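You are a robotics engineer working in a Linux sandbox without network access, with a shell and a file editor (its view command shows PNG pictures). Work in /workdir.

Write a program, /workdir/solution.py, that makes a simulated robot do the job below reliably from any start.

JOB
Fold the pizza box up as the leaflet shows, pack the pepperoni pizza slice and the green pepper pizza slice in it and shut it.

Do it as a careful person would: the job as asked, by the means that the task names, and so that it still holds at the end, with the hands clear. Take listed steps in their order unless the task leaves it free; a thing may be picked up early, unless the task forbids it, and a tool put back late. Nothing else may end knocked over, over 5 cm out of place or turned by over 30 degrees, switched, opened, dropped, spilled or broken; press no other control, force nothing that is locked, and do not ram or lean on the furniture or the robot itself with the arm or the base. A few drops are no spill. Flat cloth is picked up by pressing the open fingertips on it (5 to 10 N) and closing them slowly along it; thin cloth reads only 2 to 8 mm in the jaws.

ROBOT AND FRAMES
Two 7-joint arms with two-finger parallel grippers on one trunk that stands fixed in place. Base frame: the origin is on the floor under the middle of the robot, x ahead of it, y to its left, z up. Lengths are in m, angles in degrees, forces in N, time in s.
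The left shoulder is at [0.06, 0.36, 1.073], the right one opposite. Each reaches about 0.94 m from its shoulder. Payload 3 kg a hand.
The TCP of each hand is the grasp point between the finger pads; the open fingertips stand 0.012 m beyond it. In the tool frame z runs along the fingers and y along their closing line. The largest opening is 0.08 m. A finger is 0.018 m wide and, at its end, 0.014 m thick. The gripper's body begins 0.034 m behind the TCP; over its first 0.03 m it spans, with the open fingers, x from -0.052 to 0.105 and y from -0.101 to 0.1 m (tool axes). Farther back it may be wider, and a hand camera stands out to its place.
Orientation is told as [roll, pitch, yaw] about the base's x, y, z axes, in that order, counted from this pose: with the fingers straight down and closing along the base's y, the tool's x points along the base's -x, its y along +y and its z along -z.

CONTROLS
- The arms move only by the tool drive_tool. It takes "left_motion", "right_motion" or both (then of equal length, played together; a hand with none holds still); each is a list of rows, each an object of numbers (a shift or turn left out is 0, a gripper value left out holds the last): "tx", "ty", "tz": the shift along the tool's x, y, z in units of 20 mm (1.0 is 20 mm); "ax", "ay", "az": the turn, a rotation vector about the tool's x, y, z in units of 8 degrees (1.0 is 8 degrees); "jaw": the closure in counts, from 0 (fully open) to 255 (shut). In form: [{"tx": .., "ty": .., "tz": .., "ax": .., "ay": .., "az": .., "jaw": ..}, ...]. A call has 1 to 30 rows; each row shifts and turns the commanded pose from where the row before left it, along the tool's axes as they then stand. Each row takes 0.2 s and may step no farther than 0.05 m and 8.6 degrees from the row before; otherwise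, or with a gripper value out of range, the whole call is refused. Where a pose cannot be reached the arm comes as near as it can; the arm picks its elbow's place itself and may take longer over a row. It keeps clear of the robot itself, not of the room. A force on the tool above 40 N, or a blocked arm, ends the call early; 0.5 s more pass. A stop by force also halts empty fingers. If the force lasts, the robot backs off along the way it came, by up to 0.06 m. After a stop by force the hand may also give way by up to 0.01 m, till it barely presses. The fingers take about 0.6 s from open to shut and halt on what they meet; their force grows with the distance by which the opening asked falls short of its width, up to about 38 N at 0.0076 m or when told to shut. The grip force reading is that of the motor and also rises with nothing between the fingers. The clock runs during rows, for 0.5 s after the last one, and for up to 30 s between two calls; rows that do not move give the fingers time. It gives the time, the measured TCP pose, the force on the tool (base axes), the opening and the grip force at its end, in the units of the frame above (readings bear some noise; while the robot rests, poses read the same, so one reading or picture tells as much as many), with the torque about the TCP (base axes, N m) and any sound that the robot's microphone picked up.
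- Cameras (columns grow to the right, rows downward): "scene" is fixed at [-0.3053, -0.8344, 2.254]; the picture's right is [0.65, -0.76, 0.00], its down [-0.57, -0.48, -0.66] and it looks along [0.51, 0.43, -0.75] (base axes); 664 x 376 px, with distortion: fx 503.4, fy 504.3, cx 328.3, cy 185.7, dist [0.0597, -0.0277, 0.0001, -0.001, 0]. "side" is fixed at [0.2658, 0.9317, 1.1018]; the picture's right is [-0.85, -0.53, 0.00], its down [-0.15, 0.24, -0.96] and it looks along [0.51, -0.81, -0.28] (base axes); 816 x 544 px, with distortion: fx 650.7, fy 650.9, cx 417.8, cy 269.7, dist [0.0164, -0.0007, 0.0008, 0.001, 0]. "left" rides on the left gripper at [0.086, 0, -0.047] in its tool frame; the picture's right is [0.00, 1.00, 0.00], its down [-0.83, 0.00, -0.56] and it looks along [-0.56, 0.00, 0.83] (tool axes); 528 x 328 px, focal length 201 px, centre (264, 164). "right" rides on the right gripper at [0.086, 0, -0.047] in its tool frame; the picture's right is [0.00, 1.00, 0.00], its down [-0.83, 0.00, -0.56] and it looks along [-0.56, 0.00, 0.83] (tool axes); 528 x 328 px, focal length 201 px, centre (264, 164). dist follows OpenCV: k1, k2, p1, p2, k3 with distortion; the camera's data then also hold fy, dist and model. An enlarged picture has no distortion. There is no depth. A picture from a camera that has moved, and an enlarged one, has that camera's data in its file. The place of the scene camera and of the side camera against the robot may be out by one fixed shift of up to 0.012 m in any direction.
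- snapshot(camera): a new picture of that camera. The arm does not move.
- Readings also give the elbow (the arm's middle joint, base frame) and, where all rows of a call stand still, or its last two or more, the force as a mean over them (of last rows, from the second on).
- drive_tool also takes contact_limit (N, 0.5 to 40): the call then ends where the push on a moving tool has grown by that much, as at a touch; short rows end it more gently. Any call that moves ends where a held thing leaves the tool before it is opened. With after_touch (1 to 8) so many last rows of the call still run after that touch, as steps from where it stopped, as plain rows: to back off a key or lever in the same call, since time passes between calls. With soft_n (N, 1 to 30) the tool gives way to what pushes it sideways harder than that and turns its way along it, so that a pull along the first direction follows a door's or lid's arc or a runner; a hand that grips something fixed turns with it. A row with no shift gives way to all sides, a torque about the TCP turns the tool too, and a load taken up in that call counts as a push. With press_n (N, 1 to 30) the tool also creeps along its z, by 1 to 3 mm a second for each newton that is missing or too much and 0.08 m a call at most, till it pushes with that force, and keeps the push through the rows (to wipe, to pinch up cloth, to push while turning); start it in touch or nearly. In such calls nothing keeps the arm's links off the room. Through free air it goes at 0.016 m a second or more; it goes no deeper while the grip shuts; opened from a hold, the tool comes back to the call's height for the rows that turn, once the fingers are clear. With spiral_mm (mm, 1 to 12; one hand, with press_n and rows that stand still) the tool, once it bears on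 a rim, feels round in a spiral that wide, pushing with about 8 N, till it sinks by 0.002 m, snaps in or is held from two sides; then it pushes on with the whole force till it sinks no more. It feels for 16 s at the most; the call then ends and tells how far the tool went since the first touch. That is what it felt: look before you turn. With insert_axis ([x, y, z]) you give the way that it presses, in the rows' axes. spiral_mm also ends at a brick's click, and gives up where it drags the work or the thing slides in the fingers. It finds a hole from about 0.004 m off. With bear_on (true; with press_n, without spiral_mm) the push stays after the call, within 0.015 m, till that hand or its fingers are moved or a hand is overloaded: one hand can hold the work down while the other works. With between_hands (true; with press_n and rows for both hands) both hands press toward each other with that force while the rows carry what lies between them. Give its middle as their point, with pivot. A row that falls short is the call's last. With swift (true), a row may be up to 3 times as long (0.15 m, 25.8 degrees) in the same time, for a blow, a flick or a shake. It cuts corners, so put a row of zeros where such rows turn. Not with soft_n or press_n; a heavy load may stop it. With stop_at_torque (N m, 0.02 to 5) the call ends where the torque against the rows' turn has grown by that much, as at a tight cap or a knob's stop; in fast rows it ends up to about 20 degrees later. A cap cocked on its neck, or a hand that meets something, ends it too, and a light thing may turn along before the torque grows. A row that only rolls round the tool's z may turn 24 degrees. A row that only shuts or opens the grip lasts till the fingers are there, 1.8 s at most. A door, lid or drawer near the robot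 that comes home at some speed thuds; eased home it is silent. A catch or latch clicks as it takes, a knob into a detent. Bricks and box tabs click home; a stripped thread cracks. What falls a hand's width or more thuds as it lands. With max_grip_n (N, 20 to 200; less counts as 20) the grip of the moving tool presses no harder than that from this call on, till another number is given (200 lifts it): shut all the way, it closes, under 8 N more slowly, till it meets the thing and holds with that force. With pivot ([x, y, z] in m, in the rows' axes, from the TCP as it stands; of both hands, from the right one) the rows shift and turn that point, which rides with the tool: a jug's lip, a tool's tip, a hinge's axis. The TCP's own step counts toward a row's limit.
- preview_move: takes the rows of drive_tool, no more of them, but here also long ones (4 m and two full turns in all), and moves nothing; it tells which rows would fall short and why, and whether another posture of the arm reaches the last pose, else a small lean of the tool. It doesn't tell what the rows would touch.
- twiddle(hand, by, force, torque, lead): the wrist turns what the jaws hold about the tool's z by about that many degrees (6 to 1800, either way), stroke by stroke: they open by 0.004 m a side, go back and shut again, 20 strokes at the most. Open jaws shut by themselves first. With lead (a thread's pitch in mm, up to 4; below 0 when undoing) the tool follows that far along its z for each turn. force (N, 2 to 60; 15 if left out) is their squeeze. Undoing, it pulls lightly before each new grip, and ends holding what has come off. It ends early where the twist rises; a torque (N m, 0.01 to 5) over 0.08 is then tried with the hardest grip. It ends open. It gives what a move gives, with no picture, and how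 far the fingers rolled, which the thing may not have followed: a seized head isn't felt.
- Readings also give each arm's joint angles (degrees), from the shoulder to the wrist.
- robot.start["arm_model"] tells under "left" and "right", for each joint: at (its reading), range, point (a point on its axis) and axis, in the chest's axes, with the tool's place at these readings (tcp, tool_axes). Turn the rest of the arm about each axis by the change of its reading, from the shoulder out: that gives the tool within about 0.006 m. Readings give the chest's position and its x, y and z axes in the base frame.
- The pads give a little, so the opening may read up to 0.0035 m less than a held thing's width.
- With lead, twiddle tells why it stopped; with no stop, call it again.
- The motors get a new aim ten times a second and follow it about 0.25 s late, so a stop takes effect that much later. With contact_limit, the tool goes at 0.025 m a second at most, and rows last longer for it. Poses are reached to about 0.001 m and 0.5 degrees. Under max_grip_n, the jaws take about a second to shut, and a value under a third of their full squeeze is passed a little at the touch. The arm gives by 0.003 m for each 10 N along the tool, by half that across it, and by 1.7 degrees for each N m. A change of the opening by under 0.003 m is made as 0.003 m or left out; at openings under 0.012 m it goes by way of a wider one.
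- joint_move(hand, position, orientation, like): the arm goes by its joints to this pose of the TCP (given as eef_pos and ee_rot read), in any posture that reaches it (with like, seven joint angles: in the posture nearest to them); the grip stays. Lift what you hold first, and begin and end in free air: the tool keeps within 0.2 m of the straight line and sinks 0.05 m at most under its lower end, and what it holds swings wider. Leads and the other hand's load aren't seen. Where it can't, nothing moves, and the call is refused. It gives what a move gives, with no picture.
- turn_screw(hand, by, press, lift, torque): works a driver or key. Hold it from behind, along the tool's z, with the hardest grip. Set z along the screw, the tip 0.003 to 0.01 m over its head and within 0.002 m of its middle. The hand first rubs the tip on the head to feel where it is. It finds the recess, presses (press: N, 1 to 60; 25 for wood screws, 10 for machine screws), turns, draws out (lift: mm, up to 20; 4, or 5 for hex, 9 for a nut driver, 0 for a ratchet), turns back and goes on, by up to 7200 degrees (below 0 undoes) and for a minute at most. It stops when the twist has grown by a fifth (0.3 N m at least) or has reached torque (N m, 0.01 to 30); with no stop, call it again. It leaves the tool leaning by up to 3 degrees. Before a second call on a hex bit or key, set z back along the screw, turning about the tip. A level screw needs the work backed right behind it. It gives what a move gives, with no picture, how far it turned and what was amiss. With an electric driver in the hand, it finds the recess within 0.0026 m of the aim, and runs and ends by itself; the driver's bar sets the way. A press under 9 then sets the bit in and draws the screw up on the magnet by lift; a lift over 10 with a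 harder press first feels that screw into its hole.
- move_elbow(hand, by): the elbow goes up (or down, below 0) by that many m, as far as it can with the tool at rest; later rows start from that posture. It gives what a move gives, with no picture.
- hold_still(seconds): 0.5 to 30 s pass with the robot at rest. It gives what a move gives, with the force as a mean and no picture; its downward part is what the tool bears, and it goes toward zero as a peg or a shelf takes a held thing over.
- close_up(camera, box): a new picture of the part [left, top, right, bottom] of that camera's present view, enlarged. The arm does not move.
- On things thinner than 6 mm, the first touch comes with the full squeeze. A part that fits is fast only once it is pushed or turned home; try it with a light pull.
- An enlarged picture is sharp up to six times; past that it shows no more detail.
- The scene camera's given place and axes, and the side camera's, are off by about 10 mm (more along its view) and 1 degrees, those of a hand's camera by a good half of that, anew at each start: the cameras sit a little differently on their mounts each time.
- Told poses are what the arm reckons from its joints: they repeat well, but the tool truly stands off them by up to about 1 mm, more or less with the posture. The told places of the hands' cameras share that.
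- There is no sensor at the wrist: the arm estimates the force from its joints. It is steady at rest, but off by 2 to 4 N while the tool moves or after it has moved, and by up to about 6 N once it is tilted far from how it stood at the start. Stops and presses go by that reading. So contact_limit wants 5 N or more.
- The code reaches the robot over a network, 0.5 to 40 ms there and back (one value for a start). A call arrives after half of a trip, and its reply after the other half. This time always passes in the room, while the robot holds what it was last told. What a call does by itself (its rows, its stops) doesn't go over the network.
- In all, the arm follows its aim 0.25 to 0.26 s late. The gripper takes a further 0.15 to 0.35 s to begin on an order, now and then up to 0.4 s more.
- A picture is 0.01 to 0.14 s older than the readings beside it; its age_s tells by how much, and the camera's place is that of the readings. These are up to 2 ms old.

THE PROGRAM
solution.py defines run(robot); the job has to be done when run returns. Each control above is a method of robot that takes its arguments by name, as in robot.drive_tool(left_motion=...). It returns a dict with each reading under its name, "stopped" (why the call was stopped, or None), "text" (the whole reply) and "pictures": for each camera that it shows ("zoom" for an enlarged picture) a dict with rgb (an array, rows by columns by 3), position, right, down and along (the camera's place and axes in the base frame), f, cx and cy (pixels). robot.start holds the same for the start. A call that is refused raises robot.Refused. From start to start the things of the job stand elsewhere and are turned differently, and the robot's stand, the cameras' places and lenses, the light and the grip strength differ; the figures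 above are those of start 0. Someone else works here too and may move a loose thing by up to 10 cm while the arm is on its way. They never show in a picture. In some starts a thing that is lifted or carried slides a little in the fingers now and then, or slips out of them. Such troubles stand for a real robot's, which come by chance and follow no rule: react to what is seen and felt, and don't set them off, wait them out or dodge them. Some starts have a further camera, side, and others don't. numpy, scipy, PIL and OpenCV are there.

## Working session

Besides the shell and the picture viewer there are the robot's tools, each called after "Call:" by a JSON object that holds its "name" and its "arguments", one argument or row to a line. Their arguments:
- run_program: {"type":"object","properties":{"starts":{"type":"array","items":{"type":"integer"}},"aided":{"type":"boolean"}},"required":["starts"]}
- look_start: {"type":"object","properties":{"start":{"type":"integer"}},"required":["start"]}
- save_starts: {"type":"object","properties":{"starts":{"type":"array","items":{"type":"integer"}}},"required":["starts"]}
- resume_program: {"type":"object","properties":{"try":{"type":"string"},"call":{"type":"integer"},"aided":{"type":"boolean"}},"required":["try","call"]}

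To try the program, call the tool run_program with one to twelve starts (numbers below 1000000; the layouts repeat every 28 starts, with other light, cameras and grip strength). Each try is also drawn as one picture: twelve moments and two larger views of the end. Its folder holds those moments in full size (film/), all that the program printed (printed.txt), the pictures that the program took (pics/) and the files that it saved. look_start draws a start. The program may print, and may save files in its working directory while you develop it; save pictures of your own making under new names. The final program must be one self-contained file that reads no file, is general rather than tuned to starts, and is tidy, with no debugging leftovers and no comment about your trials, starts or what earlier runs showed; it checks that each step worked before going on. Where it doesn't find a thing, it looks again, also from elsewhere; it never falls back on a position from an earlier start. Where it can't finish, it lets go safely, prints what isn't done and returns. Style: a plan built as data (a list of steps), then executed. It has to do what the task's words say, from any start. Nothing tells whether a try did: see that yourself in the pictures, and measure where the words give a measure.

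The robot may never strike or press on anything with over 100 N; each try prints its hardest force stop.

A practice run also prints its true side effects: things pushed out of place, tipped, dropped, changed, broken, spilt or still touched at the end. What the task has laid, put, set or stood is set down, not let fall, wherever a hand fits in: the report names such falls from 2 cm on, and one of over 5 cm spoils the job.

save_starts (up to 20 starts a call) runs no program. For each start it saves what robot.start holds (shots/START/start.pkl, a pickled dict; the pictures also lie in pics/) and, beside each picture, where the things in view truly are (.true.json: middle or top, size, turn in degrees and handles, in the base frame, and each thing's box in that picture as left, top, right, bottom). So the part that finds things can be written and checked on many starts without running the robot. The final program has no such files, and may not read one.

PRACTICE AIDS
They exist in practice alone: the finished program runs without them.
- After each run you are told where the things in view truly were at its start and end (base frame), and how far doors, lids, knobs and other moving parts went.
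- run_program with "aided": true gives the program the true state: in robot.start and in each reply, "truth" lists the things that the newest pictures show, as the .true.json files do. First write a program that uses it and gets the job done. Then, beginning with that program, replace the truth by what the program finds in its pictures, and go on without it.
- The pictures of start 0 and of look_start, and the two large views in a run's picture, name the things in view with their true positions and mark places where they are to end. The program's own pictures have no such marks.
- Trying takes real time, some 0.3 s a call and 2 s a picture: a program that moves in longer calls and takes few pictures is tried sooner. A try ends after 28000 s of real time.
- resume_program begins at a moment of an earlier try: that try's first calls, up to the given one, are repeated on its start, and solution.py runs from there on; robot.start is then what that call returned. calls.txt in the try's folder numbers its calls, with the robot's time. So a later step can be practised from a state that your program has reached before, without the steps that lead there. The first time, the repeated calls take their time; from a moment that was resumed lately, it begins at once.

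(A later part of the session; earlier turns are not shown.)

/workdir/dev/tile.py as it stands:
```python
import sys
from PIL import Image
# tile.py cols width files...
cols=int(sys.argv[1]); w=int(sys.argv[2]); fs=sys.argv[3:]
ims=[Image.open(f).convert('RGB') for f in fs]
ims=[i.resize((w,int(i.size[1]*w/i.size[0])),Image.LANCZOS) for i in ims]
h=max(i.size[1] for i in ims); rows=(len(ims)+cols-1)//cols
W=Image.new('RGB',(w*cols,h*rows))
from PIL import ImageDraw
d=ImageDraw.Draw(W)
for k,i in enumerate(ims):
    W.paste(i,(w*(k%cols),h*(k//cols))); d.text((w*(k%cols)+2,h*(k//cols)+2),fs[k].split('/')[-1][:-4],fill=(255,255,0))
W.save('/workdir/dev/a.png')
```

```bash
cd /workdir && for s in 1012 1021 1023 1027; do echo "== $s"; grep -E "DROP|LIES|HEMMED|SUNK|Could not|PACKED|Trouble|not done|Not done" runs/129_start$s/log.txt | cut -c1-200 | tail -22; done
```

```text
== 1012
SUNK 0 [58. 51. 45. 42. 40.] 53.8/2.1 err [-0.6  1.4  6.8 87. ]
SUNK 0 [25. 23. 23. 22. 17.] 53.0/0.0 err [-49.7 166.9  81.4  16. ]
DROP 0.54 False
LIES box [-172.   23.    9.] -99 board [ -25. -235.] 75 tilt 0
HEMMED 0.00 1 11.7 [-0.8 -0.8] err [ 0.   0.5  3.1 -0.5]
SUNK 0 [66. 62. 54. 48. 43.] 54.0/2.5 err [-0.3  0.4  7.7 16. ]
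SUNK 0 [24. 23. 22. 21. 17.] 52.9/0.1 err [  0.4 141.   53.7   7. ]
DROP 0.30 False
LIES box [-141.   47.   37.] -90 board [ -59. -256.] 84 tilt 26
HEMMED 0.32 1 38.9 [ 0.2 27.3] err [ 0.  -0.8  2.   0.6]
SUNK 0 [36. 35. 35. 33. 34.] 53.4/1.2 err [ 0.  -0.2  5.6  7. ]
SUNK 0 [51. 44. 34. 23. 19.] 51.8/2.6 err [ 0.3  0.6  6.4 93. ]
SUNK 0 [19. 17. 17. 17. 15.] 53.0/0.1 err [-124.9  133.5   69.2   33. ]
DROP 0.39 False
LIES box [-175.  -84.   21.] -116 board [ -13. -131.] 58 tilt 0
Could not pack the other slice: the green pepper slice is not to be seen.
LIES box [-173.  -83.   21.] -116 board [ -13. -131.] 58 tilt 0
Could not pack the other slice: the green pepper slice is not to be seen.
LIES box [-173.  -82.   21.] -116 board [ -13. -131.] 58 tilt 0
Could not pack the other slice: the green pepper slice is not to be seen.
LIES box [-173.  -82.   21.] -116 board [ -13. -131.] 58 tilt 0
Could not pack the other slice: the green pepper slice is not to be seen.
== 1021
LIES box [-203.  -96.   17.] 57 board [82. 50.] 23 tilt 9
HEMMED 1.00 -1 18.8 [-5.8  4.4] err [-0.  -1.9  4.6 -0.2]
SUNK 0 [20. 16. 16. 17. 18.] 53.0/0.1 err [  -0.9   -7.7   72.6 -142. ]
LIES box [-205.  -95.   17.] 56 board [78. 49.] 22 tilt 9
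HEMMED 1.00 -1 19.0 [-6.7  4.7] err [ 0.4 -1.6  5.1  0.4]
SUNK 0 [20. 17. 17. 18. 19.] 53.1/0.1 err [  -0.4   -8.3   72.8 -143. ]
LIES box [-205.  -95.   17.] 57 board [74. 48.] 23 tilt 9
HEMMED 1.00 -1 19.6 [-6.5  5.2] err [-0.2 -1.3  5.6  0.7]
SUNK 0 [20. 16. 16. 18. 18.] 52.6/0.0 err [  -2.9   -5.1   73.4 -140. ]
LIES box [-202.  -94.   18.] 54 board [73. 46.] 20 tilt 10
HEMMED 1.00 -1 18.6 [-7.7  4.7] err [-0.3 -1.1  4.3  0.8]
SUNK 0 [20. 16. 17. 18. 18.] 53.1/0.0 err [  -1.1   -8.4   72.  -140. ]
LIES box [-202.  -93.   18.] 54 board [68. 45.] 20 tilt 11
HEMMED 1.00 -1 19.1 [-9.  5.] err [-0.3 -1.5  5.3  0.6]
SUNK 0 [20. 17. 17. 18. 19.] 53.1/0.1 err [  -2.5   -8.3   72.5 -138. ]
LIES box [-201.  -91.   18.] 52 board [65. 44.] 18 tilt 12
HEMMED 1.00 -1 19.1 [-9.7  4.9] err [ 0.6 -2.   5.7  0.7]
SUNK 12 [20. 16. 17. 18. 20.] 53.0/0.0 err [   1.2   -5.5   71.  -141. ]
LIES box [-203.  -89.   19.] 55 board [64. 47.] 21 tilt 11
HEMMED 1.00 -1 19.2 [-9.2  5.2] err [ 0.1 -1.9  4.5  0.6]
SUNK 12 [18. 15. 16. 19. 20.] 53.0/0.2 err [  -0.9   -2.    70.7 -142. ]
Not done: pack the other slice; swing the lid over with its wings inside; shut the lid with its flap inside.
== 1023
SUNK 0 [51. 38. 26. 19. 15.] 53.8/2.9 err [  0.2   1.8   5.3 -27. ]
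SUNK 12 [18. 17. 15. 17. 18.] 53.8/0.1 err [ 34.2 379.   69.5 -24. ]
DROP 0.07 False
LIES box [-350. -102.   21.] -62 board [ -4. 108.] -5 tilt 0
HEMMED 1.00 1 23.9 [-0.5 -1.7] err [ 0.2 -1.9  3.1 -0.8]
SUNK 0 [54. 45. 31. 25. 12.] 53.8/3.0 err [  0.1   1.2   7.  -24. ]
SUNK 0 [19. 17. 15. 14. 15.] 52.7/0.0 err [-0.2 59.1 47.   4. ]
DROP 0.77 False
LIES box [-59.  44.  43.] -90 board [ 32. 433.] -33 tilt 29
Could not pack one slice: the green pepper slice is not to be seen.
LIES box [-58.  45.  43.] -90 board [ 32. 433.] -33 tilt 29
Could not pack one slice: the green pepper slice is not to be seen.
LIES box [-58.  45.  43.] -90 board [ 32. 433.] -33 tilt 29
Could not pack one slice: the green pepper slice is not to be seen.
== 1027
SUNK 0 [33. 22. 21. 23. 22.] 53.7/2.5 err [  0.5  -4.1   4.8 -57. ]
SUNK 3 [20. 20. 16. 16. 18.] 52.9/0.1 err [  28.2 -170.9   81.1 -167. ]
DROP 0.67 False
LIES box [-173.   35.    9.] 84 board [-43. 260.] 108 tilt 0
Could not pack one slice: the green pepper slice is not to be seen.
LIES box [-172.   36.    9.] 84 board [-43. 260.] 108 tilt 0
Could not pack one slice: the green pepper slice is not to be seen.
LIES box [-172.   35.    9.] 84 board [-43. 260.] 108 tilt 0
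Could not pack one slice: the green pepper slice is not to be seen.
LIES box [-172.   35.    9.] 84 board [-43. 260.] 108 tilt 0
Could not pack one slice: the green pepper slice is not to be seen.
```

```bash
cd /workdir && cat src/h_pack.py
```

```text
PLACES = (45.0, -31.0)
OVER_WALL, SUNK, WIDTH = 76.0, 3.0, 54.0


class Clasp:
    """The right hand's light hold on a slice, by its long sides."""

    hand = "right"

    def __init__(self, yaw, along=0.0, lean=0.0, tilt=0.0):
        self.yaw, self.along, self.lean, self.tilt = yaw, along, lean, tilt
        self.name, self.rest = None, None

    def pose(self, where, up=0.0, gap=None):
        """The jaws across a slice, their lowest corner a little above what it lies on."""
        R = grip(self.yaw, (U, self.lean), (V, self.tilt))
        drop = (R @ (vec(0, 0, 12) - lowest(R, 66)))[2]
        return where.pose((0, self.along, drop + up + 2 - SLICE), R, gap=gap)

    def spare(self, cell, where, up=0.0):
        pose = self.pose(where, up)
        return cell.rig.arms[self.hand].spare(pose.p, pose.R[:, 2])

    def easy(self, cell, *places):
        """Whether the arm can come down on a slice and hold it like this at each of some places, with the wrist's roll clear of its stops."""
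        low, high = cell.rig.arms[self.hand].range[6] + (8, -8)
        angles, miss = cell.rig.postures(self.hand, [self.pose(places[0], 170), *map(self.pose, places)])
        return miss < 1 and all(low < q[6] < high for q in angles)

    def felt(self, cell):
        """Whether the jaws bear on something. The force is so light that a low reading is averaged with further ones."""
        readings = [cell.rig.squeeze(self.hand)]
        while np.mean(readings) < 0.9 and len(readings) < 3:
            cell.rig.wait(0.5)
            readings.append(cell.rig.squeeze(self.hand))
        return np.mean(readings) >= 0.35

    def take(self, cell, name, then):
        """Comes down over a slice and takes hold of it."""
        rig, seen = cell.rig, cell.slices[name]
        cell.travel(self.hand, self.pose(seen, 70, 66), [self.pose(seen), self.pose(then)])
        where, score = spot_slice(cell, name, seen.origin, 20)
        if score < MATCH or np.linalg.norm((where.origin - seen.origin)[:2]) > 12 or abs(wrap(where.yaw - seen.yaw)) > 10:
            raise Trouble("the %s slice has been moved" % name)
        rig.move(self.hand, self.pose(where, 25), step=20)
        rig.move(self.hand, self.pose(where, 4), step=6)
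        rig.move(self.hand, rig.settle(self.hand, self.pose(where, 3))(self.pose(where)), step=2)
        cell.hold, self.name, self.rest = self, name, where
        self.close(cell)
        return where

    def close(self, cell):
        """Closes till the jaws just bear on the slice. Jaws that chatter on it read too narrow and may let it slide, so they try again."""
        rig, aim, less = cell.rig, cell.rig.aim[self.hand], 0.7
        for tries in range(10):
            rig.jaws(self.hand, WIDTH + 9, 3)
            rig.jaws(self.hand, WIDTH - less, 4)
            rig.wait(1.0)
            rig.aim[self.hand] = Pose(aim.p, aim.R)
            note(cell, self.hand, "clasp %.1f %.1f" % (less, rig.squeeze(self.hand)))
            if not self.felt(cell):
                less += 0.15
            elif rig.gap(self.hand) > WIDTH - 1.4 or tries > 2:
                return
        raise Trouble("the jaws get no hold on the %s slice" % self.name)

    def draw(self, cell, goal):
        """Draws the slice along what it lies on."""
        cell.rig.move(self.hand, self.pose(self.rest, 2), self.pose(goal, 2), step=10)
        self.rest = goal

    def aloft(self, where):
        """Above a place, high enough to pass the box's walls even if the slice slides down."""
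        return self.pose(where, TABLE + OVER_WALL + SLICE - where.origin[2])

    def sunk(self, cell):
        """How far the slice has slid down in the jaws, by the hand's camera; None if it is neither seen nor felt there."""
        shot, tcp = cell.view(cell.shoot(self.hand)), cell.rig.pose(self.hand).p
        scores = {depth: find_slice(shot, self.name, tcp - depth * Z, 10)[1] for depth in range(0, 13, 3)}
        depth = max(scores, key=scores.get)
        print("SUNK", depth, np.round(100 * np.array(list(scores.values()))), "%.1f/%.1f" % (cell.rig.gap(self.hand), cell.rig.squeeze(self.hand)), slicerr(cell, self.name, Frame(tcp, 0)))
        return depth if scores[depth] > 0.35 or self.felt(cell) else None

    def lift(self, cell, most):
        """Lifts the slice straight up. Tells whether it sits well in the jaws; if it has slid down too far, it is put back."""
        aim = cell.rig.aim[self.hand]
        off = aim.shifted(8 * Z)
        cell.rig.play({self.hand: aim.towards(off, 4, 8) + off.towards(self.aloft(self.rest), 18, 8)})
        sunk = self.sunk(cell)
        if sunk is not None and sunk > most:
            self.put(cell)
        return sunk is not None and sunk <= most

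    def carry(self, cell, goal):
        """Takes the lifted slice lengthwise over the box's side to above a goal. Tells whether it is still held."""
        outside, over = np.abs(cell.box.local(self.rest.origin)).max() > 150, self.aloft(goal)
        beside = over.shifted(cell.box.way(outside * max(cell.box.local(self.rest.origin)[0], -170), 0, 0))
        cell.rig.move(self.hand, beside, over, step=35)
        note(cell, self.hand, "over %.1f" % cell.rig.squeeze(self.hand))
        self.rest = goal
        return self.felt(cell) or self.sunk(cell) is not None

    def set_down(self, cell):
        """Lowers the slice to its goal, or takes it back if it is stuck on the way. Empty jaws stay higher, as it may lie under them."""
        rig, low, cell.hold = cell.rig, self.pose(self.rest, SUNK), None
        cell.slices[self.name] = self.rest
        aim = rig.aim[self.hand]
        height = aim.p[2] - low.p[2]
        if height > 20:
            rig.move(self.hand, aim.shifted(45 * Z), low.shifted((height + 45) * Z), low.shifted(15 * Z), step=25)
        if height > 0 and self.felt(cell) and np.linalg.norm((rig.aim[self.hand].p - low.p)[:2]) < 10:
            rig.move(self.hand, low, step=5)

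    def release(self, cell):
        self.set_down(cell)
        note(cell, self.hand, "down")
        cell.rig.jaws(self.hand, 60, 4)
        cell.rig.shift(self.hand, 65 * Z, step=20)

    def put(self, cell):
        cell.rig.move(self.hand, self.pose(self.rest, 18), step=16)
        self.release(cell)


def square_clasp(where):
    """The clasp over a slice's middle that suits the wrist."""
    return Clasp(min((-90, 90), key=lambda yaw: abs(wrap(where.yaw + yaw - 40))))


def levelled(cell, where):
    """The axes of a slanting slice, turned toward level as far as the hand needs to reach it with its body over the box's walls."""
    normal = where.axes[:, 2]
    slant = np.cross(normal, Z) * np.degrees(np.arccos(normal[2])) / (np.hypot(*normal[:2]) + 1e-9)
    for share in np.linspace(0, 1, 11):
        frame = Frame(where.origin, turn(slant, share) @ where.axes)
        clasp = square_clasp(frame)
        if min(clasp.spare(cell, frame, up) for up in (0, 170)) > 15 and hull(clasp.pose(frame))[2:, 2].min() > TABLE + 52:
            break
    return frame


def spot_slice(cell, name, around, radius):
    """A slice near a point in a new picture, and how well it matches. It counts as lying flat unless it matches clearly better higher up."""
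    shot = cell.view(cell.shoot(Clasp.hand))
    found, score = best_of(find_slice(shot, name, vec(*around[:2], TABLE + level + SLICE), radius) for level in (BOARD, CARD))
    if np.abs(cell.box.local(found.origin)[:2]).max() < 90:
        found, score = find_slice(shot, name, vec(*found.origin[:2], TABLE + CARD + SLICE), 12)
    fallen, match = find_fallen(shot, name, around, radius)
    print("FALLEN", "%.2f %.2f" % (score, match), cell.box.local(fallen.origin), np.degrees(np.arcsin(fallen.axes[2, :2])))
    if match - 0.08 > max(score, MATCH) and fallen.origin[2] > found.origin[2] + 7:
        found, score = levelled(cell, fallen), match
    print("SLICE", name, found.origin, found.yaw, "%.2f" % score, slicerr(cell, name, found))
    return found, score


def sight_slice(cell, name):
    """Looks at a slice from nearby. If it is not there, looks round there, along the way to the box and in the box, from several sides."""
    hand, last = Clasp.hand, cell.slices[name].origin

    def look(spot, height, radius, swing=0):
        yaw = np.degrees(np.arctan2(*(spot - cell.rig.arms[hand].points[1])[1::-1]))
        cell.travel(hand, cell.within(hand, Pose((*spot[:2], TABLE + height), grip(yaw + swing), 80)))
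        found, score = spot_slice(cell, name, spot, radius)
        return found if score > MATCH else None

    searches = [(last, 260, 200), ((last + cell.box.origin) / 2, 290, 400, 35), (cell.box.origin, 240, 200), (last, 300, 450, -35)]
    found = look(last, 155, 60)
    while found is None and searches:
        rough = look(*searches.pop(0))
        found = rough and look(rough.origin, 155, 40)
    if found is None:
        raise Trouble("the %s slice is not to be seen" % name)
    cell.slices[name] = found
    return found


def fetch_slice(cell, name):
    """Takes a far slice by its near end with a leaning hand, and draws it along the board to where the hand can stand over it."""
    where, shoulder = cell.slices[name], cell.rig.arms[Clasp.hand].points[1]
    vacated = (cell.vacated or where).origin
    toward = (shoulder - where.origin) * (1, 1, 0)
    for share in np.linspace(0, 1, 11):
        goal = Frame(where.origin + share * (vacated - where.origin) * (1, 1, 0) + 22 * toward / np.linalg.norm(toward), where.yaw)
        if Clasp(90).spare(cell, goal) > 30:
            break
    near = np.sign(where.local(shoulder)[1])
    clasps = [Clasp(yaw * near, along * near, -lean * near, tilt)
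              for yaw, most in ((90, 35), (-90, 20)) for lean in range(10, most + 1, 5) for along in (25, 45) for tilt in (-6, 0, 6)]
    clasps.sort(key=lambda each: lack(each.spare(cell, where), 25, 5) + abs(each.lean) / 20 + abs(each.tilt) / 3 + abs(each.along) / 50)
    clasp = next((each for each in clasps if each.spare(cell, where) > 3 and each.easy(cell, where, goal)), clasps[0])
    print("FETCH", clasp.__dict__, clasp.spare(cell, where), goal.origin, Clasp(90).spare(cell, goal))
    clasp.take(cell, name, goal)
    clasp.draw(cell, goal)
    clasp.release(cell)


def free_slice(cell, name):
    """If a slipped slice lies against the board or on its edge, pushes it clear with fingertips that skim the board. Tells whether it did."""
    rig, hand = cell.rig, Clasp.hand
    shot = cell.view(cell.shoot(hand))
    lying = find_fallen(shot, name, cell.slices[name].origin, 20)[0]
    flat = Frame((*lying.origin[:2], TABLE), lying.yaw)
    taken, side = max((np.mean(top_view(shot, shot.tone, flat, s * np.arange(37, 52), np.arange(-14, 15), 0) > 0.3), s) for s in (1, -1))
    down = lying.origin[2] - WIDTH / 2 * abs(lying.axes[2, 0]) < TABLE + SLICE + 4.5
    print("HEMMED", "%.2f" % taken, side, "%.1f" % (lying.origin[2] - WIDTH / 2 * abs(lying.axes[2, 0]) - TABLE), np.degrees(np.arcsin(lying.axes[2, :2])), slicerr(cell, name, lying))
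    if taken < 0.15 or not down or np.abs(cell.box.local(flat.origin)).max() < 95:
        return False
    R = grip(min((0, 180), key=lambda yaw: abs(wrap(flat.yaw + yaw - 40))))
    things = [(cell.box, (110, 115))] + [(cell.slices[each], (42, 78)) for each in SLICES if each != name]
    for along, gap in ((20, 50), (0, 20), (-25, 10), (45, 10)):
        start = flat.pose((46 * side, along, BOARD), R, gap=gap)
        tips = [flat.point(46 * side, along + s * (gap / 2 + 7), 0) for s in (1, -1)]
        if all((np.abs(frame.local(tips)[:, :2]) > size).any(axis=1).all() for frame, size in things):
            cell.travel(hand, start.shifted(60 * Z), [start])
            rig.move(hand, start.shifted(10 * Z), step=20)
            corrected = rig.settle(hand, start.shifted(9 * Z))
            start = corrected(start.shifted((rig.touch(hand, start) + 0.7) * Z))
            note(cell, hand, "touched", flat.local(rig.pose(hand).p) - 12 * Z)
            rig.move(hand, start, start, start, start.shifted(flat.way(-50 * side, 0, 0)), step=5)
            note(cell, hand, "shoved", flat.local(rig.pose(hand).p) - 12 * Z)
            rig.move(hand, rig.aim[hand].shifted(flat.way(5 * side, 0, 40)), step=15)
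            cell.slices[name] = Frame(flat.point(-40 * side, 0, SLICE), flat.yaw)
            return True
    raise Trouble("there is no room for the fingers beside the %s slice" % name)


def slice_place(box, v, yaw=90):
    """Where a slice is to lie in the box, turned so that a clasp's jaws close along the box."""
    return Frame(box.point(0, v, CARD + SLICE + 0.7), box.yaw - yaw)


def pack_strokes(cell):
    return [(Clasp.hand, [Clasp(90).pose(slice_place(LOCAL, v))]) for v in PLACES[len(cell.packed):]]


def in_place(cell, where):
    """Whether a slice lies flat in the next place in the box. The first one has to leave room for the fingers that bring the second."""
    goal = slice_place(cell.box, PLACES[len(cell.packed)])
    off = np.abs([*cell.box.local(where.origin) - cell.box.local(goal.origin), wrap(2 * (where.yaw - goal.yaw)) / 2])
    print("PLACED", off)
    return (off < ((30, 25, 8, 25) if cell.packed else (30, 8, 8, 14))).all()


def lay_slice(cell, name):
    """Carries a slice to the next place in the box and looks where it has come to lie. Tells whether it stayed in the jaws on the way."""
    hand, clasp = Clasp.hand, square_clasp(cell.slices[name])
    goal = slice_place(cell.box, PLACES[len(cell.packed)], clasp.yaw)
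    most = 12 if cell.astray else 3  # A slice that has fallen may lie aslant, and then sits lower in the jaws from the first.
    where = clasp.take(cell, name, goal)
    cell.astray, cell.vacated = name, cell.vacated or where
    if not (clasp.lift(cell, most) and clasp.carry(cell, goal)):
        cell.hold = None
        return False
    clasp.put(cell)
    cell.rig.move(hand, clasp.pose(slice_place(cell.box, 10, clasp.yaw), 135, 80), step=20)
    cell.look(hand)
    found, score = spot_slice(cell, name, cell.box.origin, 70)
    cell.slices[name] = found if score > MATCH else where
    return True


def pack_slice(cell):
    """Lays the nearer of the slices that are left into the box, and sees that it lies there."""
    name = cell.astray or max((each for each in SLICES if each not in cell.packed), key=lambda each: Clasp(90).spare(cell, cell.slices[each]))
    cell.aside(other(Clasp.hand))
    for _ in range(4):
        where = sight_slice(cell, name)
        if cell.astray and free_slice(cell, name):
            continue
        if Clasp(90).spare(cell, where) > 5:
            break
        fetch_slice(cell, name)
    else:
        raise Trouble("the %s slice is not yet where the hand can take it" % name)
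    if not in_place(cell, cell.slices[name]) and not lay_slice(cell, name):
        print("The %s slice did not stay in the jaws." % name)
        return
    if not in_place(cell, cell.slices[name]):
        raise Trouble("the %s slice does not lie in its place in the box" % name)
    cell.packed, cell.astray = cell.packed + [name], None
    if len(cell.packed) == len(SLICES):
        cell.room.low = BOARD
```

```bash
cd /workdir && for s in 1012 1023 1027; do echo "== $s"; grep -nE "DROP|LIES|SLICE|FALLEN|Could not" runs/129_start$s/log.txt | cut -c1-150 | tail -12; ls runs/129_start$s/pics | tail -6 | tr '\n' ' '; done; grep -n "def find_slice" -A48 src/c_see.py
```

```text
== 1012
172:FALLEN 0.30 0.34 [-259.4 -169.    55.9] [ 7.5 28.1]
173:SLICE green pepper [ 720.  -135.5  757. ] 118.50000000000001 0.30 err [116.9 -36.8  -4.  151.5]
174:FALLEN 0.32 0.34 [-259.5 -163.7  104.7] [ 6.9 27. ]
175:SLICE green pepper [ 710.1 -138.4  757. ] 126.0 0.32 err [110.2 -44.6  -4.  159. ]
176:FALLEN 0.33 0.35 [249.6 128.   12.3] [-12.5   5.3]
177:SLICE green pepper [482.2 401.6 757. ] 90.0 0.33 err [-375.1  284.1   -4.   123. ]
178:FALLEN 0.30 0.36 [254.2 154.3 -48.2] [-23.8   2.9]
179:SLICE green pepper [480.6 341.9 766. ] 91.5 0.30 err [-343.9  233.2    5.   124.5]
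180:FALLEN 0.32 0.40 [-301.1 -113.   108.4] [-65.6  13.2]
181:SLICE green pepper [ 911.2 -612.6  766. ] -121.50000000000003 0.32 err [ 537.1 -332.8    5.   -88.5]
182:LIES box [-173.  -82.   21.] -116 board [ -13. -131.] 58 tilt 0
183:Could not pack the other slice: the green pepper slice is not to be seen.
685_right.json 685_right.png 687_right.json 687_right.png 689_right.json 689_right.png == 1023
123:FALLEN 0.30 0.37 [-536.6 -437.5   -7.8] [-24.1  28.6]
124:SLICE green pepper [ 618.2 -148.9  757. ] 112.5 0.30 err [  51.  -181.8  -26.   116.5]
125:FALLEN 0.32 0.37 [280.  112.1  31.8] [42.4 16.9]
126:SLICE green pepper [532.8 369.1 766. ] 76.5 0.32 err [-70.3 329.  -17.   80.5]
127:FALLEN 0.39 0.56 [-55.6  44.6  41. ] [ -1.8 -28.6]
128:SLICE green pepper [580.5  38.2 781. ] -4.379781990422111 0.56 err [ 0.4  2.2 -2.  -0.4]
129:FALLEN 0.22 0.26 [-33.2   6.   44.5] [-16.6   1. ]
130:SLICE green pepper [608.   38.7 757. ] 72.0 0.22 err [ 27.8   4.7 -26.   76. ]
131:FALLEN 0.32 0.39 [-480.7   23.7   59.9] [-66.9   7.6]
132:SLICE green pepper [ 587.  -349.1  766. ] 66.0 0.32 err [  33.9 -383.7  -17.    70. ]
133:LIES box [-58.  45.  43.] -90 board [ 32. 433.] -33 tilt 29
134:Could not pack one slice: the green pepper slice is not to be seen.
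569_right.json 569_right.png 572_right.json 572_right.png 577_left.json 577_left.png == 1027
123:FALLEN 0.26 0.34 [-218.1 -140.1   71. ] [10.4  2.5]
124:SLICE green pepper [ 804.4 -162.   766. ] -114.00000000000001 0.26 err [-221.1   17.7   17.    79. ]
125:FALLEN 0.30 0.33 [-415.8 -170.4   40.5] [31.5 -1.8]
126:SLICE green pepper [ 765.2 -375.1  766. ] 121.5 0.30 err [-230.8  234.1   17.   -45.5]
127:FALLEN 0.34 0.37 [125.4  58.4 110.2] [-13.7 -24.9]
128:SLICE green pepper [578.2 343.5 757. ] 94.50000000000001 0.34 err [ 113.  -424.     8.   -72.5]
129:FALLEN 0.31 0.40 [133.2  98.   68. ] [ 13.7 -41.8]
130:SLICE green pepper [725.9 216.3 766. ] 180.0 0.31 err [ -59.5 -333.2   17.    13. ]
131:FALLEN 0.29 0.36 [-641.3 -362.8   49.7] [2.9 1.3]
132:SLICE green pepper [ 780.5 -359.4  757. ] -174.00000000000003 0.29 err [-242.2  215.5    8.    19. ]
133:LIES box [-172.   35.    9.] 84 board [-43. 260.] 108 tilt 0
134:Could not pack one slice: the green pepper slice is not to be seen.
566_right.json 566_right.png 568_right.json 568_right.png 571_right.json 571_right.png 181:def find_slice(shot, name, around, radius):
182-    """The axes of a slice whose top is level with a point and within a distance of it, and how well it matches (0 to 1)."""
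183-    best, image = (-1.0, Frame(around, 0.0)), cv2.transform(shot.rgb, HUES)
184-    for step, turns in ((2.5, np.arange(0, 360, 6)), (1.0, np.arange(-4.5, 5, 1.5))):
185-        pattern, guess = cv2.transform(slice_pattern(name, step), HUES), best[1]
186-        us, vs = (np.arange(-(radius // step) - n // 2, radius // step + n // 2 + 1) * step for n in pattern.shape[:2])
187-        best, margin = (-1.0, guess), round(7 / step)
188-        cheese = np.s_[margin:-margin, margin:-4 * margin]
189-        for angle in turns:
190-            frame = Frame(guess.origin, guess.yaw + angle)
191-            view = top_view(shot, image, frame, us, vs, 0)
192-            scores = sum(cv2.matchTemplate(view[part], pattern[part], cv2.TM_CCOEFF_NORMED) for part in (np.s_[:], cheese)) / 2
193-            spot = np.unravel_index(scores.argmax(), scores.shape)
194-            if scores[spot] > best[0]:
195-                best = (scores[spot], Frame(frame.point(*(vec(*spot) - radius // step) * step, 0), frame.yaw))
196-        radius = 8
197-    return best[1], float(best[0])
198-
199-
200-def find_fallen(shot, name, around, radius):
201-    """The same for a slice that may lie aslant, or on a wall of the box."""
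202-    image = cv2.transform(shot.rgb, HUES)
203-
204-    def features(picture, step):
205-        margin = round(7 / step)
206-        parts = [(part - part.mean(axis=(0, 1))).ravel() for part in (picture, picture[margin:-margin, margin:-4 * margin])]
207-        return np.concatenate([part / (np.linalg.norm(part) + 1) for part in parts]) / np.sqrt(2)
208-
209-    def refined(frame, step):
210-        pattern = cv2.transform(slice_pattern(name, step), HUES)
211-        us, vs = (np.arange(1 - n, n) * step / 2 for n in pattern.shape[:2])
212-
213-        def seen(by):
214-            return features(cv2.GaussianBlur(top_view(shot, image, frame.nudged(by), us, vs, 0), (0, 0), 1.5)[::2, ::2], step)
215-
216-        def slopes(by):
217-            return np.transpose([seen(by + each) - seen(by - each) for each in np.eye(6) / 2])
218-
219-        wanted = features(pattern, step)
220-        by = least_squares(lambda by: seen(by) - wanted, np.zeros(6), slopes, x_scale=8.0, max_nfev=25, ftol=1e-3).x
221-        return frame.nudged(by), float(seen(by) @ wanted)
222-
223-    guesses = [find_slice(shot, name, vec(*around[:2], TABLE + height), radius)[0] for height in (25, 45, 65)]
224-    rough = best_of(refined(guess.nudged(vec(0, 0, 0, pitch, 0, 0)), 4.0) for guess in guesses for pitch in (-25, 0, 25))[0]
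225-    toppings, score = best_of(refined(each, 1.5) for each in (rough, rough.nudged(vec(0, -19, 0, 0, 0, 180))))
226-    return Frame(toppings.point(0, 0, -3), toppings.axes), score
227-
228-
229-def best_of(finds):
```

```bash
cd /workdir && grep -nE "DROP|LIES|SLICE|FALLEN|Could not" runs/129_start1027/log.txt | cut -c1-150 | grep -A14 "DROP 0.67"; ls runs/129_start1027/pics | grep png | tail -24 | tr '\n' ' '; echo; grep -nE "DROP|LIES|SLICE|FALLEN|Could not" runs/129_start1023/log.txt | cut -c1-150 | grep -A16 "DROP 0.77";  ls runs/129_start1023/pics | grep png | tail -24 | tr '\n' ' '; echo;  grep -nE "DROP|LIES|SLICE|FALLEN|Could not" runs/129_start1012/log.txt | cut -c1-150 | grep -A14 "DROP 0.39";  ls runs/129_start1012/pics | grep png | tail -28 | tr '\n' ' '; grep -n "^MATCH\|MATCH =" src/*.py
```

```text
75:DROP 0.67 False
78:FALLEN 0.26 0.34 [-219.1 -145.1   67.1] [7.6 3.5]
79:SLICE green pepper [ 804.4 -162.   766. ] -114.00000000000001 0.26 err [-221.1   17.7   17.    79. ]
80:FALLEN 0.30 0.33 [-420.5 -171.9   34.9] [31.9  0.4]
81:SLICE green pepper [ 764.7 -374.2  766. ] 119.99999999999999 0.30 err [-230.1  233.5   17.   -47. ]
82:FALLEN 0.32 0.35 [228.3  87.7  74. ] [ 11.6 -27. ]
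83:SLICE green pepper [574.4 278.3 757. ] 106.5 0.32 err [ 102.1 -359.5    8.   -60.5]
84:FALLEN 0.32 0.39 [147.   96.7  53.4] [ 12.4 -34.6]
85:SLICE green pepper [727.1 215.2 766. ] -177.00000000000003 0.32 err [ -60.9 -332.4   17.    16. ]
86:FALLEN 0.32 0.37 [-360.6  -55.1   74.3] [-1.1  7.2]
87:SLICE green pepper [ 655.5 -285.9  757. ] 73.5 0.32 err [-103.8  172.     8.   -93.5]
88:LIES box [-173.   35.    9.] 84 board [-43. 260.] 108 tilt 0
89:Could not pack one slice: the green pepper slice is not to be seen.
93:FALLEN 0.26 0.35 [-217.9 -133.4   77.8] [14.2  2. ]
94:SLICE green pepper [ 804.9 -161.1  766. ] -115.50000000000001 0.26 err [-221.3   16.7   17.    77.5]
498_right.png 504_right.png 507_right.png 509_right.png 512_right.png 514_right.png 519_left.png 523_right.png 526_right.png 528_right.png 531_right.png 533_right.png 538_left.png 542_right.png 545_right.png 547_right.png 550_right.png 552_right.png 557_left.png 561_right.png 564_right.png 566_right.png 568_right.png 571_right.png 
84:DROP 0.77 False
87:FALLEN 0.25 0.34 [-381.2  -96.6   81. ] [12.6  1.5]
88:SLICE green pepper [ 751.1 -315.3  766. ] -148.50000000000003 0.25 err [ 195.1 -338.5  -17.  -144.5]
89:FALLEN 0.30 0.32 [-222.4    0.7  -15.6] [-19.  -19.2]
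90:SLICE green pepper [ 618.1 -151.1  757. ] 112.5 0.30 err [  51.  -184.   -26.   116.5]
91:FALLEN 0.33 0.37 [290.6 115.3  15.8] [-16.3  11.4]
92:SLICE green pepper [1018.1   56.4  757. ] -27.00000000000002 0.33 err [435.7  51.  -26.  -23. ]
93:FALLEN 0.39 0.55 [-56.3  44.   40.8] [ -1.7 -28.5]
94:SLICE green pepper [580.5  38.5 780.8] -4.29136657536629 0.55 err [ 0.3  2.6 -2.2 -0.3]
95:FALLEN 0.23 0.29 [-74.4  20.7  35. ] [-8.3 48. ]
96:SLICE green pepper [610.9  22.4 757. ] -58.50000000000003 0.23 err [ 31.8 -11.5 -26.  -54.5]
97:FALLEN 0.32 0.36 [-471.7   19.8   70.9] [-33.9  23.2]
98:SLICE green pepper [ 588.4 -349.7  766. ] 64.5 0.32 err [  35.3 -384.2  -17.    68.5]
99:LIES box [-59.  44.  43.] -90 board [ 32. 433.] -33 tilt 29
100:Could not pack one slice: the green pepper slice is not to be seen.
104:FALLEN 0.25 0.34 [-379.2  -96.    81.2] [12.4  1.6]
105:SLICE green pepper [ 748.2 -315.8  766. ] -144.00000000000003 0.25 err [ 192.3 -339.2  -17.  -140. ]
486_right.png 501_right.png 506_right.png 512_right.png 515_right.png 517_right.png 520_right.png 523_right.png 526_right.png 531_left.png 535_right.png 538_right.png 540_right.png 543_right.png 546_right.png 549_right.png 554_left.png 558_right.png 561_right.png 563_right.png 566_right.png 569_right.png 572_right.png 577_left.png 
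124:DROP 0.39 False
127:FALLEN 0.30 0.33 [-261.6 -167.5   52.1] [-18.1 -31.9]
128:SLICE green pepper [ 721.8 -134.6  766. ] 118.50000000000001 0.30 err [117.9 -35.    5.  151.5]
129:FALLEN 0.31 0.34 [-260.9 -164.6  110. ] [ 9.8 29.4]
130:SLICE green pepper [ 711.  -137.8  757. ] 124.49999999999999 0.31 err [110.6 -43.7  -4.  157.5]
131:FALLEN 0.33 0.35 [235.3 122.5  19.8] [-5.5  2.7]
132:SLICE green pepper [481.7 400.5 757. ] 93.0 0.33 err [-374.9  282.9   -4.   126. ]
133:FALLEN 0.29 0.39 [241.1 149.7 -40.1] [-13.8  -5.7]
134:SLICE green pepper [565.2 375.6 757. ] 144.0 0.29 err [-291.3  307.6   -4.   177. ]
135:FALLEN 0.32 0.38 [-649.6 -381.1   61.8] [ 4.2 -2.2]
136:SLICE green pepper [ 910.7 -613.5  766. ] -121.50000000000003 0.32 err [ 537.1 -333.8    5.   -88.5]
137:LIES box [-175.  -84.   21.] -116 board [ -13. -131.] 58 tilt 0
138:Could not pack the other slice: the green pepper slice is not to be seen.
142:FALLEN 0.30 0.34 [-258.6 -169.6   54.5] [ 8.1 27.2]
143:SLICE green pepper [ 721.8 -134.6  766. ] 118.50000000000001 0.30 err [117.9 -35.    5.  151.5]
568_right.png 585_right.png 589_right.png 612_right.png 617_right.png 623_right.png 627_right.png 629_right.png 631_right.png 633_right.png 638_left.png 642_right.png 645_right.png 648_right.png 650_right.png 652_right.png 657_left.png 661_right.png 664_right.png 666_right.png 669_right.png 671_right.png 676_left.png 680_right.png 683_right.png 685_right.png 687_right.png 689_right.png src/d_cell.py:6:MATCH = 0.45
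```

```bash
cd /workdir && p=runs/129_start1027/pics; q=runs/129_start1012/pics; r=runs/129_start1023/pics; python3 dev/tile.py 4 400 $p/507_right.png $p/509_right.png $p/512_right.png $p/514_right.png $q/627_right.png $q/629_right.png $q/631_right.png $q/633_right.png $r/515_right.png $r/517_right.png $r/520_right.png $r/523_right.png
```

```text
(no output)
```

View /workdir/dev/a.png

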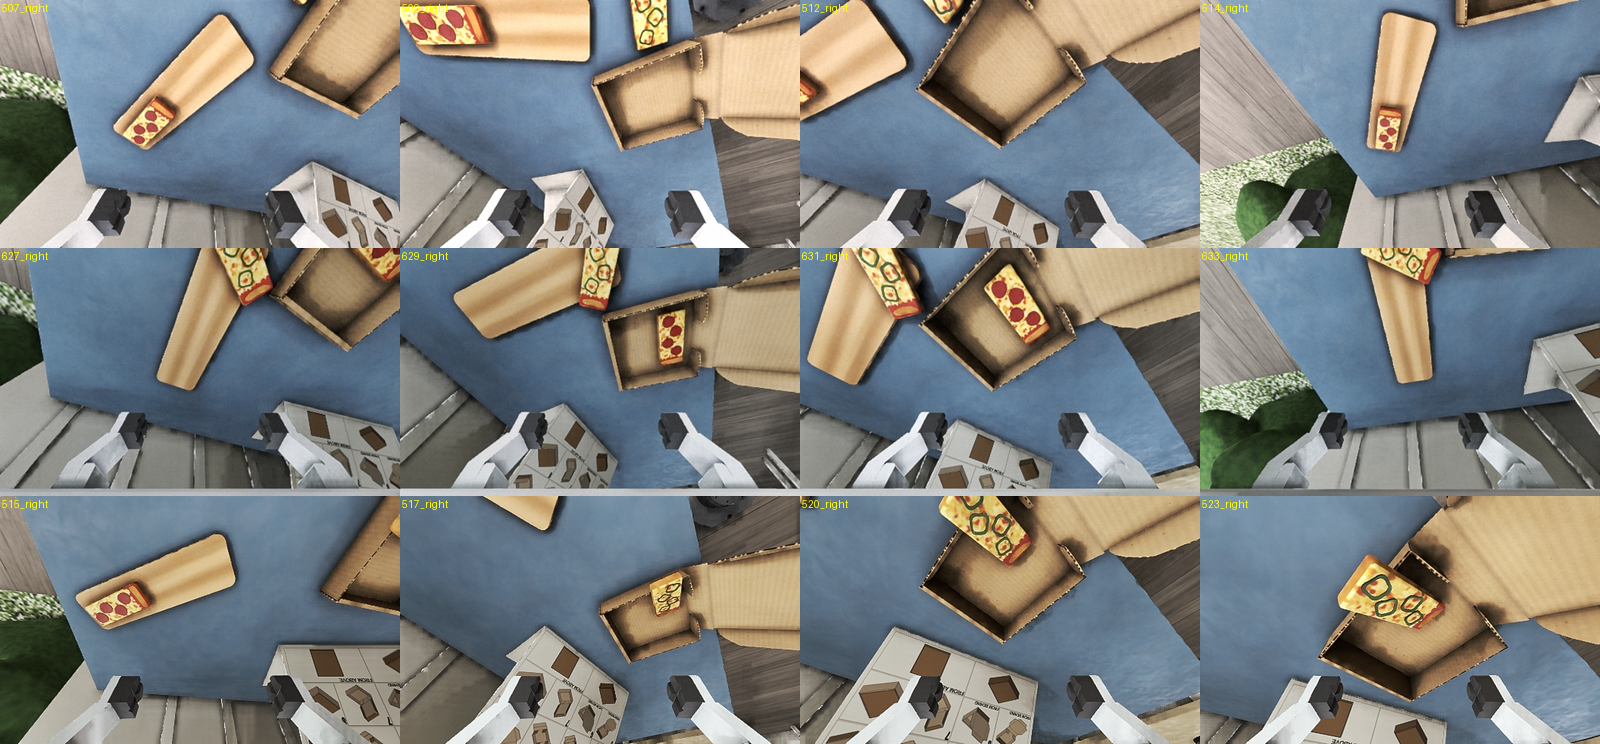

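```bash
cd /workdir && grep -nE "DROP" runs/129_start1021/log.txt; awk '/DROP/{n++} n>=1' runs/129_start1021/log.txt | cut -c1-190 | tail -75 | head -42; ls runs/129_start1021/pics | grep png | tail -12 | tr '\n' ' '; ls runs/129_start1021/*.b64 | tr '\n' ' '; cat dev/y04.py
```

```text
70:DROP 0.58 False
88:DROP 0.31 False
126:DROP 0.31 False
SLICE pepperoni [ 715.3 -113.4  757. ] 142.5 0.72 err [-0.  -7.1  0.  -0.5]
STOP 580 drive_tool stopped in row 4 (right hand): the held thing left the tool; [(array([-2.,  2., -0.]), 53.1)]
SUNK 0 [20. 16. 16. 17. 18.] 53.0/0.1 err [  -0.9   -7.7   72.6 -142. ]
The pepperoni slice did not stay in the jaws.
STATE 587 pack the other slice
FALLEN 0.80 0.88 [-203.   -95.8   22.1] [-6.6  4.8]
SLICE pepperoni [ 714.1 -117.5  757. ] 144.0 0.80 err [-1.7 -4.5  0.   2. ]
LIES box [-205.  -95.   17.] 56 board [78. 49.] 22 tilt 9
HEMMED 1.00 -1 19.0 [-6.7  4.7] err [ 0.4 -1.6  5.1  0.4]
PLACED [201.7  68.3   0.7  31.8]
FALLEN 0.71 0.83 [-203.   -95.9   22.2] [-8.   3.9]
SLICE pepperoni [ 715.  -113.8  757. ] 142.5 0.71 err [-0.1 -7.9  0.   0.5]
STOP 604 drive_tool stopped in row 5 (right hand): the held thing left the tool; [(array([-1.,  0., -2.]), 53.1)]
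SUNK 0 [20. 17. 17. 18. 19.] 53.1/0.1 err [  -0.4   -8.3   72.8 -143. ]
The pepperoni slice did not stay in the jaws.
STATE 609 pack the other slice
FALLEN 0.79 0.87 [-203.5  -96.3   22.6] [-6.8  5.2]
SLICE pepperoni [ 715.  -118.1  757. ] 145.5 0.79 err [-2.8 -4.5  0.   2.5]
LIES box [-205.  -95.   17.] 57 board [74. 48.] 23 tilt 9
HEMMED 1.00 -1 19.6 [-6.5  5.2] err [-0.2 -1.3  5.6  0.7]
PLACED [202.2  69.2   0.7  30.3]
FALLEN 0.71 0.83 [-203.9  -96.6   22.7] [-8.3  4.3]
SLICE pepperoni [ 714.4 -114.6  757. ] 144.0 0.71 err [-0.3 -7.   0.   1. ]
STOP 624 drive_tool stopped in row 3 (right hand): the held thing left the tool; [(array([-0., -1., -0.]), 50.9)]
STOP 631 drive_tool stopped in row 2 (right hand): the held thing left the tool; [(array([-1., -1., -1.]), 52.3)]
STOP 636 drive_tool stopped in row 3 (right hand): the held thing left the tool; [(array([-1., -1., -0.]), 51.5)]
STOP 641 drive_tool stopped in row 3 (right hand): the held thing left the tool; [(array([-1., -1.,  0.]), 53.0)]
SUNK 0 [20. 16. 16. 18. 18.] 52.6/0.0 err [  -2.9   -5.1   73.4 -140. ]
The pepperoni slice did not stay in the jaws.
STATE 650 pack the other slice
FALLEN 0.79 0.88 [-200.7  -95.1   22.6] [-7.8  4.8]
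SLICE pepperoni [ 713.8 -115.4  757. ] 142.5 0.79 err [-2.6 -4.3 -1.   2.5]
LIES box [-202.  -94.   18.] 54 board [73. 46.] 20 tilt 10
HEMMED 1.00 -1 18.6 [-7.7  4.7] err [-0.3 -1.1  4.3  0.8]
PLACED [199.6  67.8   0.7  33.3]
FALLEN 0.71 0.84 [-200.9  -95.2   22.7] [-9.2  4.2]
SLICE pepperoni [ 714.2 -111.1  757. ] 141.0 0.71 err [-0.2 -7.9 -1.   1. ]
STOP 667 drive_tool stopped in row 5 (right hand): the held thing left the tool; [(array([-1., -1.,  2.]), 53.1)]
SUNK 0 [20. 16. 17. 18. 18.] 53.1/0.0 err [  -1.1   -8.4   72.  -140. ]
The pepperoni slice did not stay in the jaws.
STATE 672 pack the other slice
FALLEN 0.79 0.88 [-200.5  -94.1   23.6] [-9.  5.]
731_right.png 732_right.png 736_right.png 747_right.png 753_right.png 754_right.png 758_right.png 769_right.png 775_right.png 777_right.png 781_right.png 792_right.png runs/129_start1021/state008.b64 runs/129_start1021/state019.b64 runs/129_start1021/state088.b64 runs/129_start1021/state173.b64 runs/129_start1021/state184.b64 runs/129_start1021/state211.b64 runs/129_start1021/state239.b64 runs/129_start1021/state283.b64 runs/129_start1021/state301.b64 runs/129_start1021/state324.b64 runs/129_start1021/state368.b64 runs/129_start1021/state394.b64 runs/129_start1021/state422.b64 runs/129_start1021/state457.b64 runs/129_start1021/state482.b64 runs/129_start1021/state515.b64 runs/129_start1021/state559.b64 runs/129_start1021/state587.b64 runs/129_start1021/state609.b64 runs/129_start1021/state650.b64 runs/129_start1021/state672.b64 runs/129_start1021/state694.b64 runs/129_start1021/state716.b64 RNG=None; FAILS=[0]; LEFT={n:2 for n in SLICES}
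_retreat=retreat
def retreat(cell):
    FAILS[0]+=cell.angle('left wing')>35
    if FAILS[0]>3: raise Enough()
    _retreat(cell)
def begin(cell,step):
    global RNG
    RNG=RNG or np.random.default_rng(int(abs(cell.rig.pose('left').p[0]*100)))
    cell.dump(step.words); HIDE[:]=['ear','wall','top','side','wing','lid']
    if 'swing' in step.words: print('PACKED'); raise Enough()
_carry=Clasp.carry
def carry(s,cell,goal):
    if not LEFT[s.name]: return _carry(s,cell,goal)
    LEFT[s.name]-=1; rig=cell.rig; _play=rig.play; f=RNG.uniform(0.05,0.8)
    def play(paths,*o):
        p=paths['right']; k=int(f*len(p)); rig.play=_play
        _play({'right':p[:k]+[x.shifted(0,60) for x in p[k:]]}); rig.jaws('right',53.3,2)
    rig.play=play
    r=_carry(s,cell,goal); print('DROP %.2f'%f,r)
    return r
Clasp.carry=carry
_sight=sight_slice
def sight_slice(cell,name):
    try: return _sight(cell,name)
    finally:
        t=cell.rig.T[name+' pizza slice']; b=cell.rig.T['serving board']; c=1000*np.array(t['centre'])
        if cell.astray: print('LIES box',cell.box.local(c).round(),round(wrap(t['yaw']-cell.box.yaw)),'board',Frame(1000*np.array(b['centre']),b['yaw']).local(c)[:2].round(),round(wrap(t['yaw']-b['yaw'])),'tilt',t['tilt'])
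```

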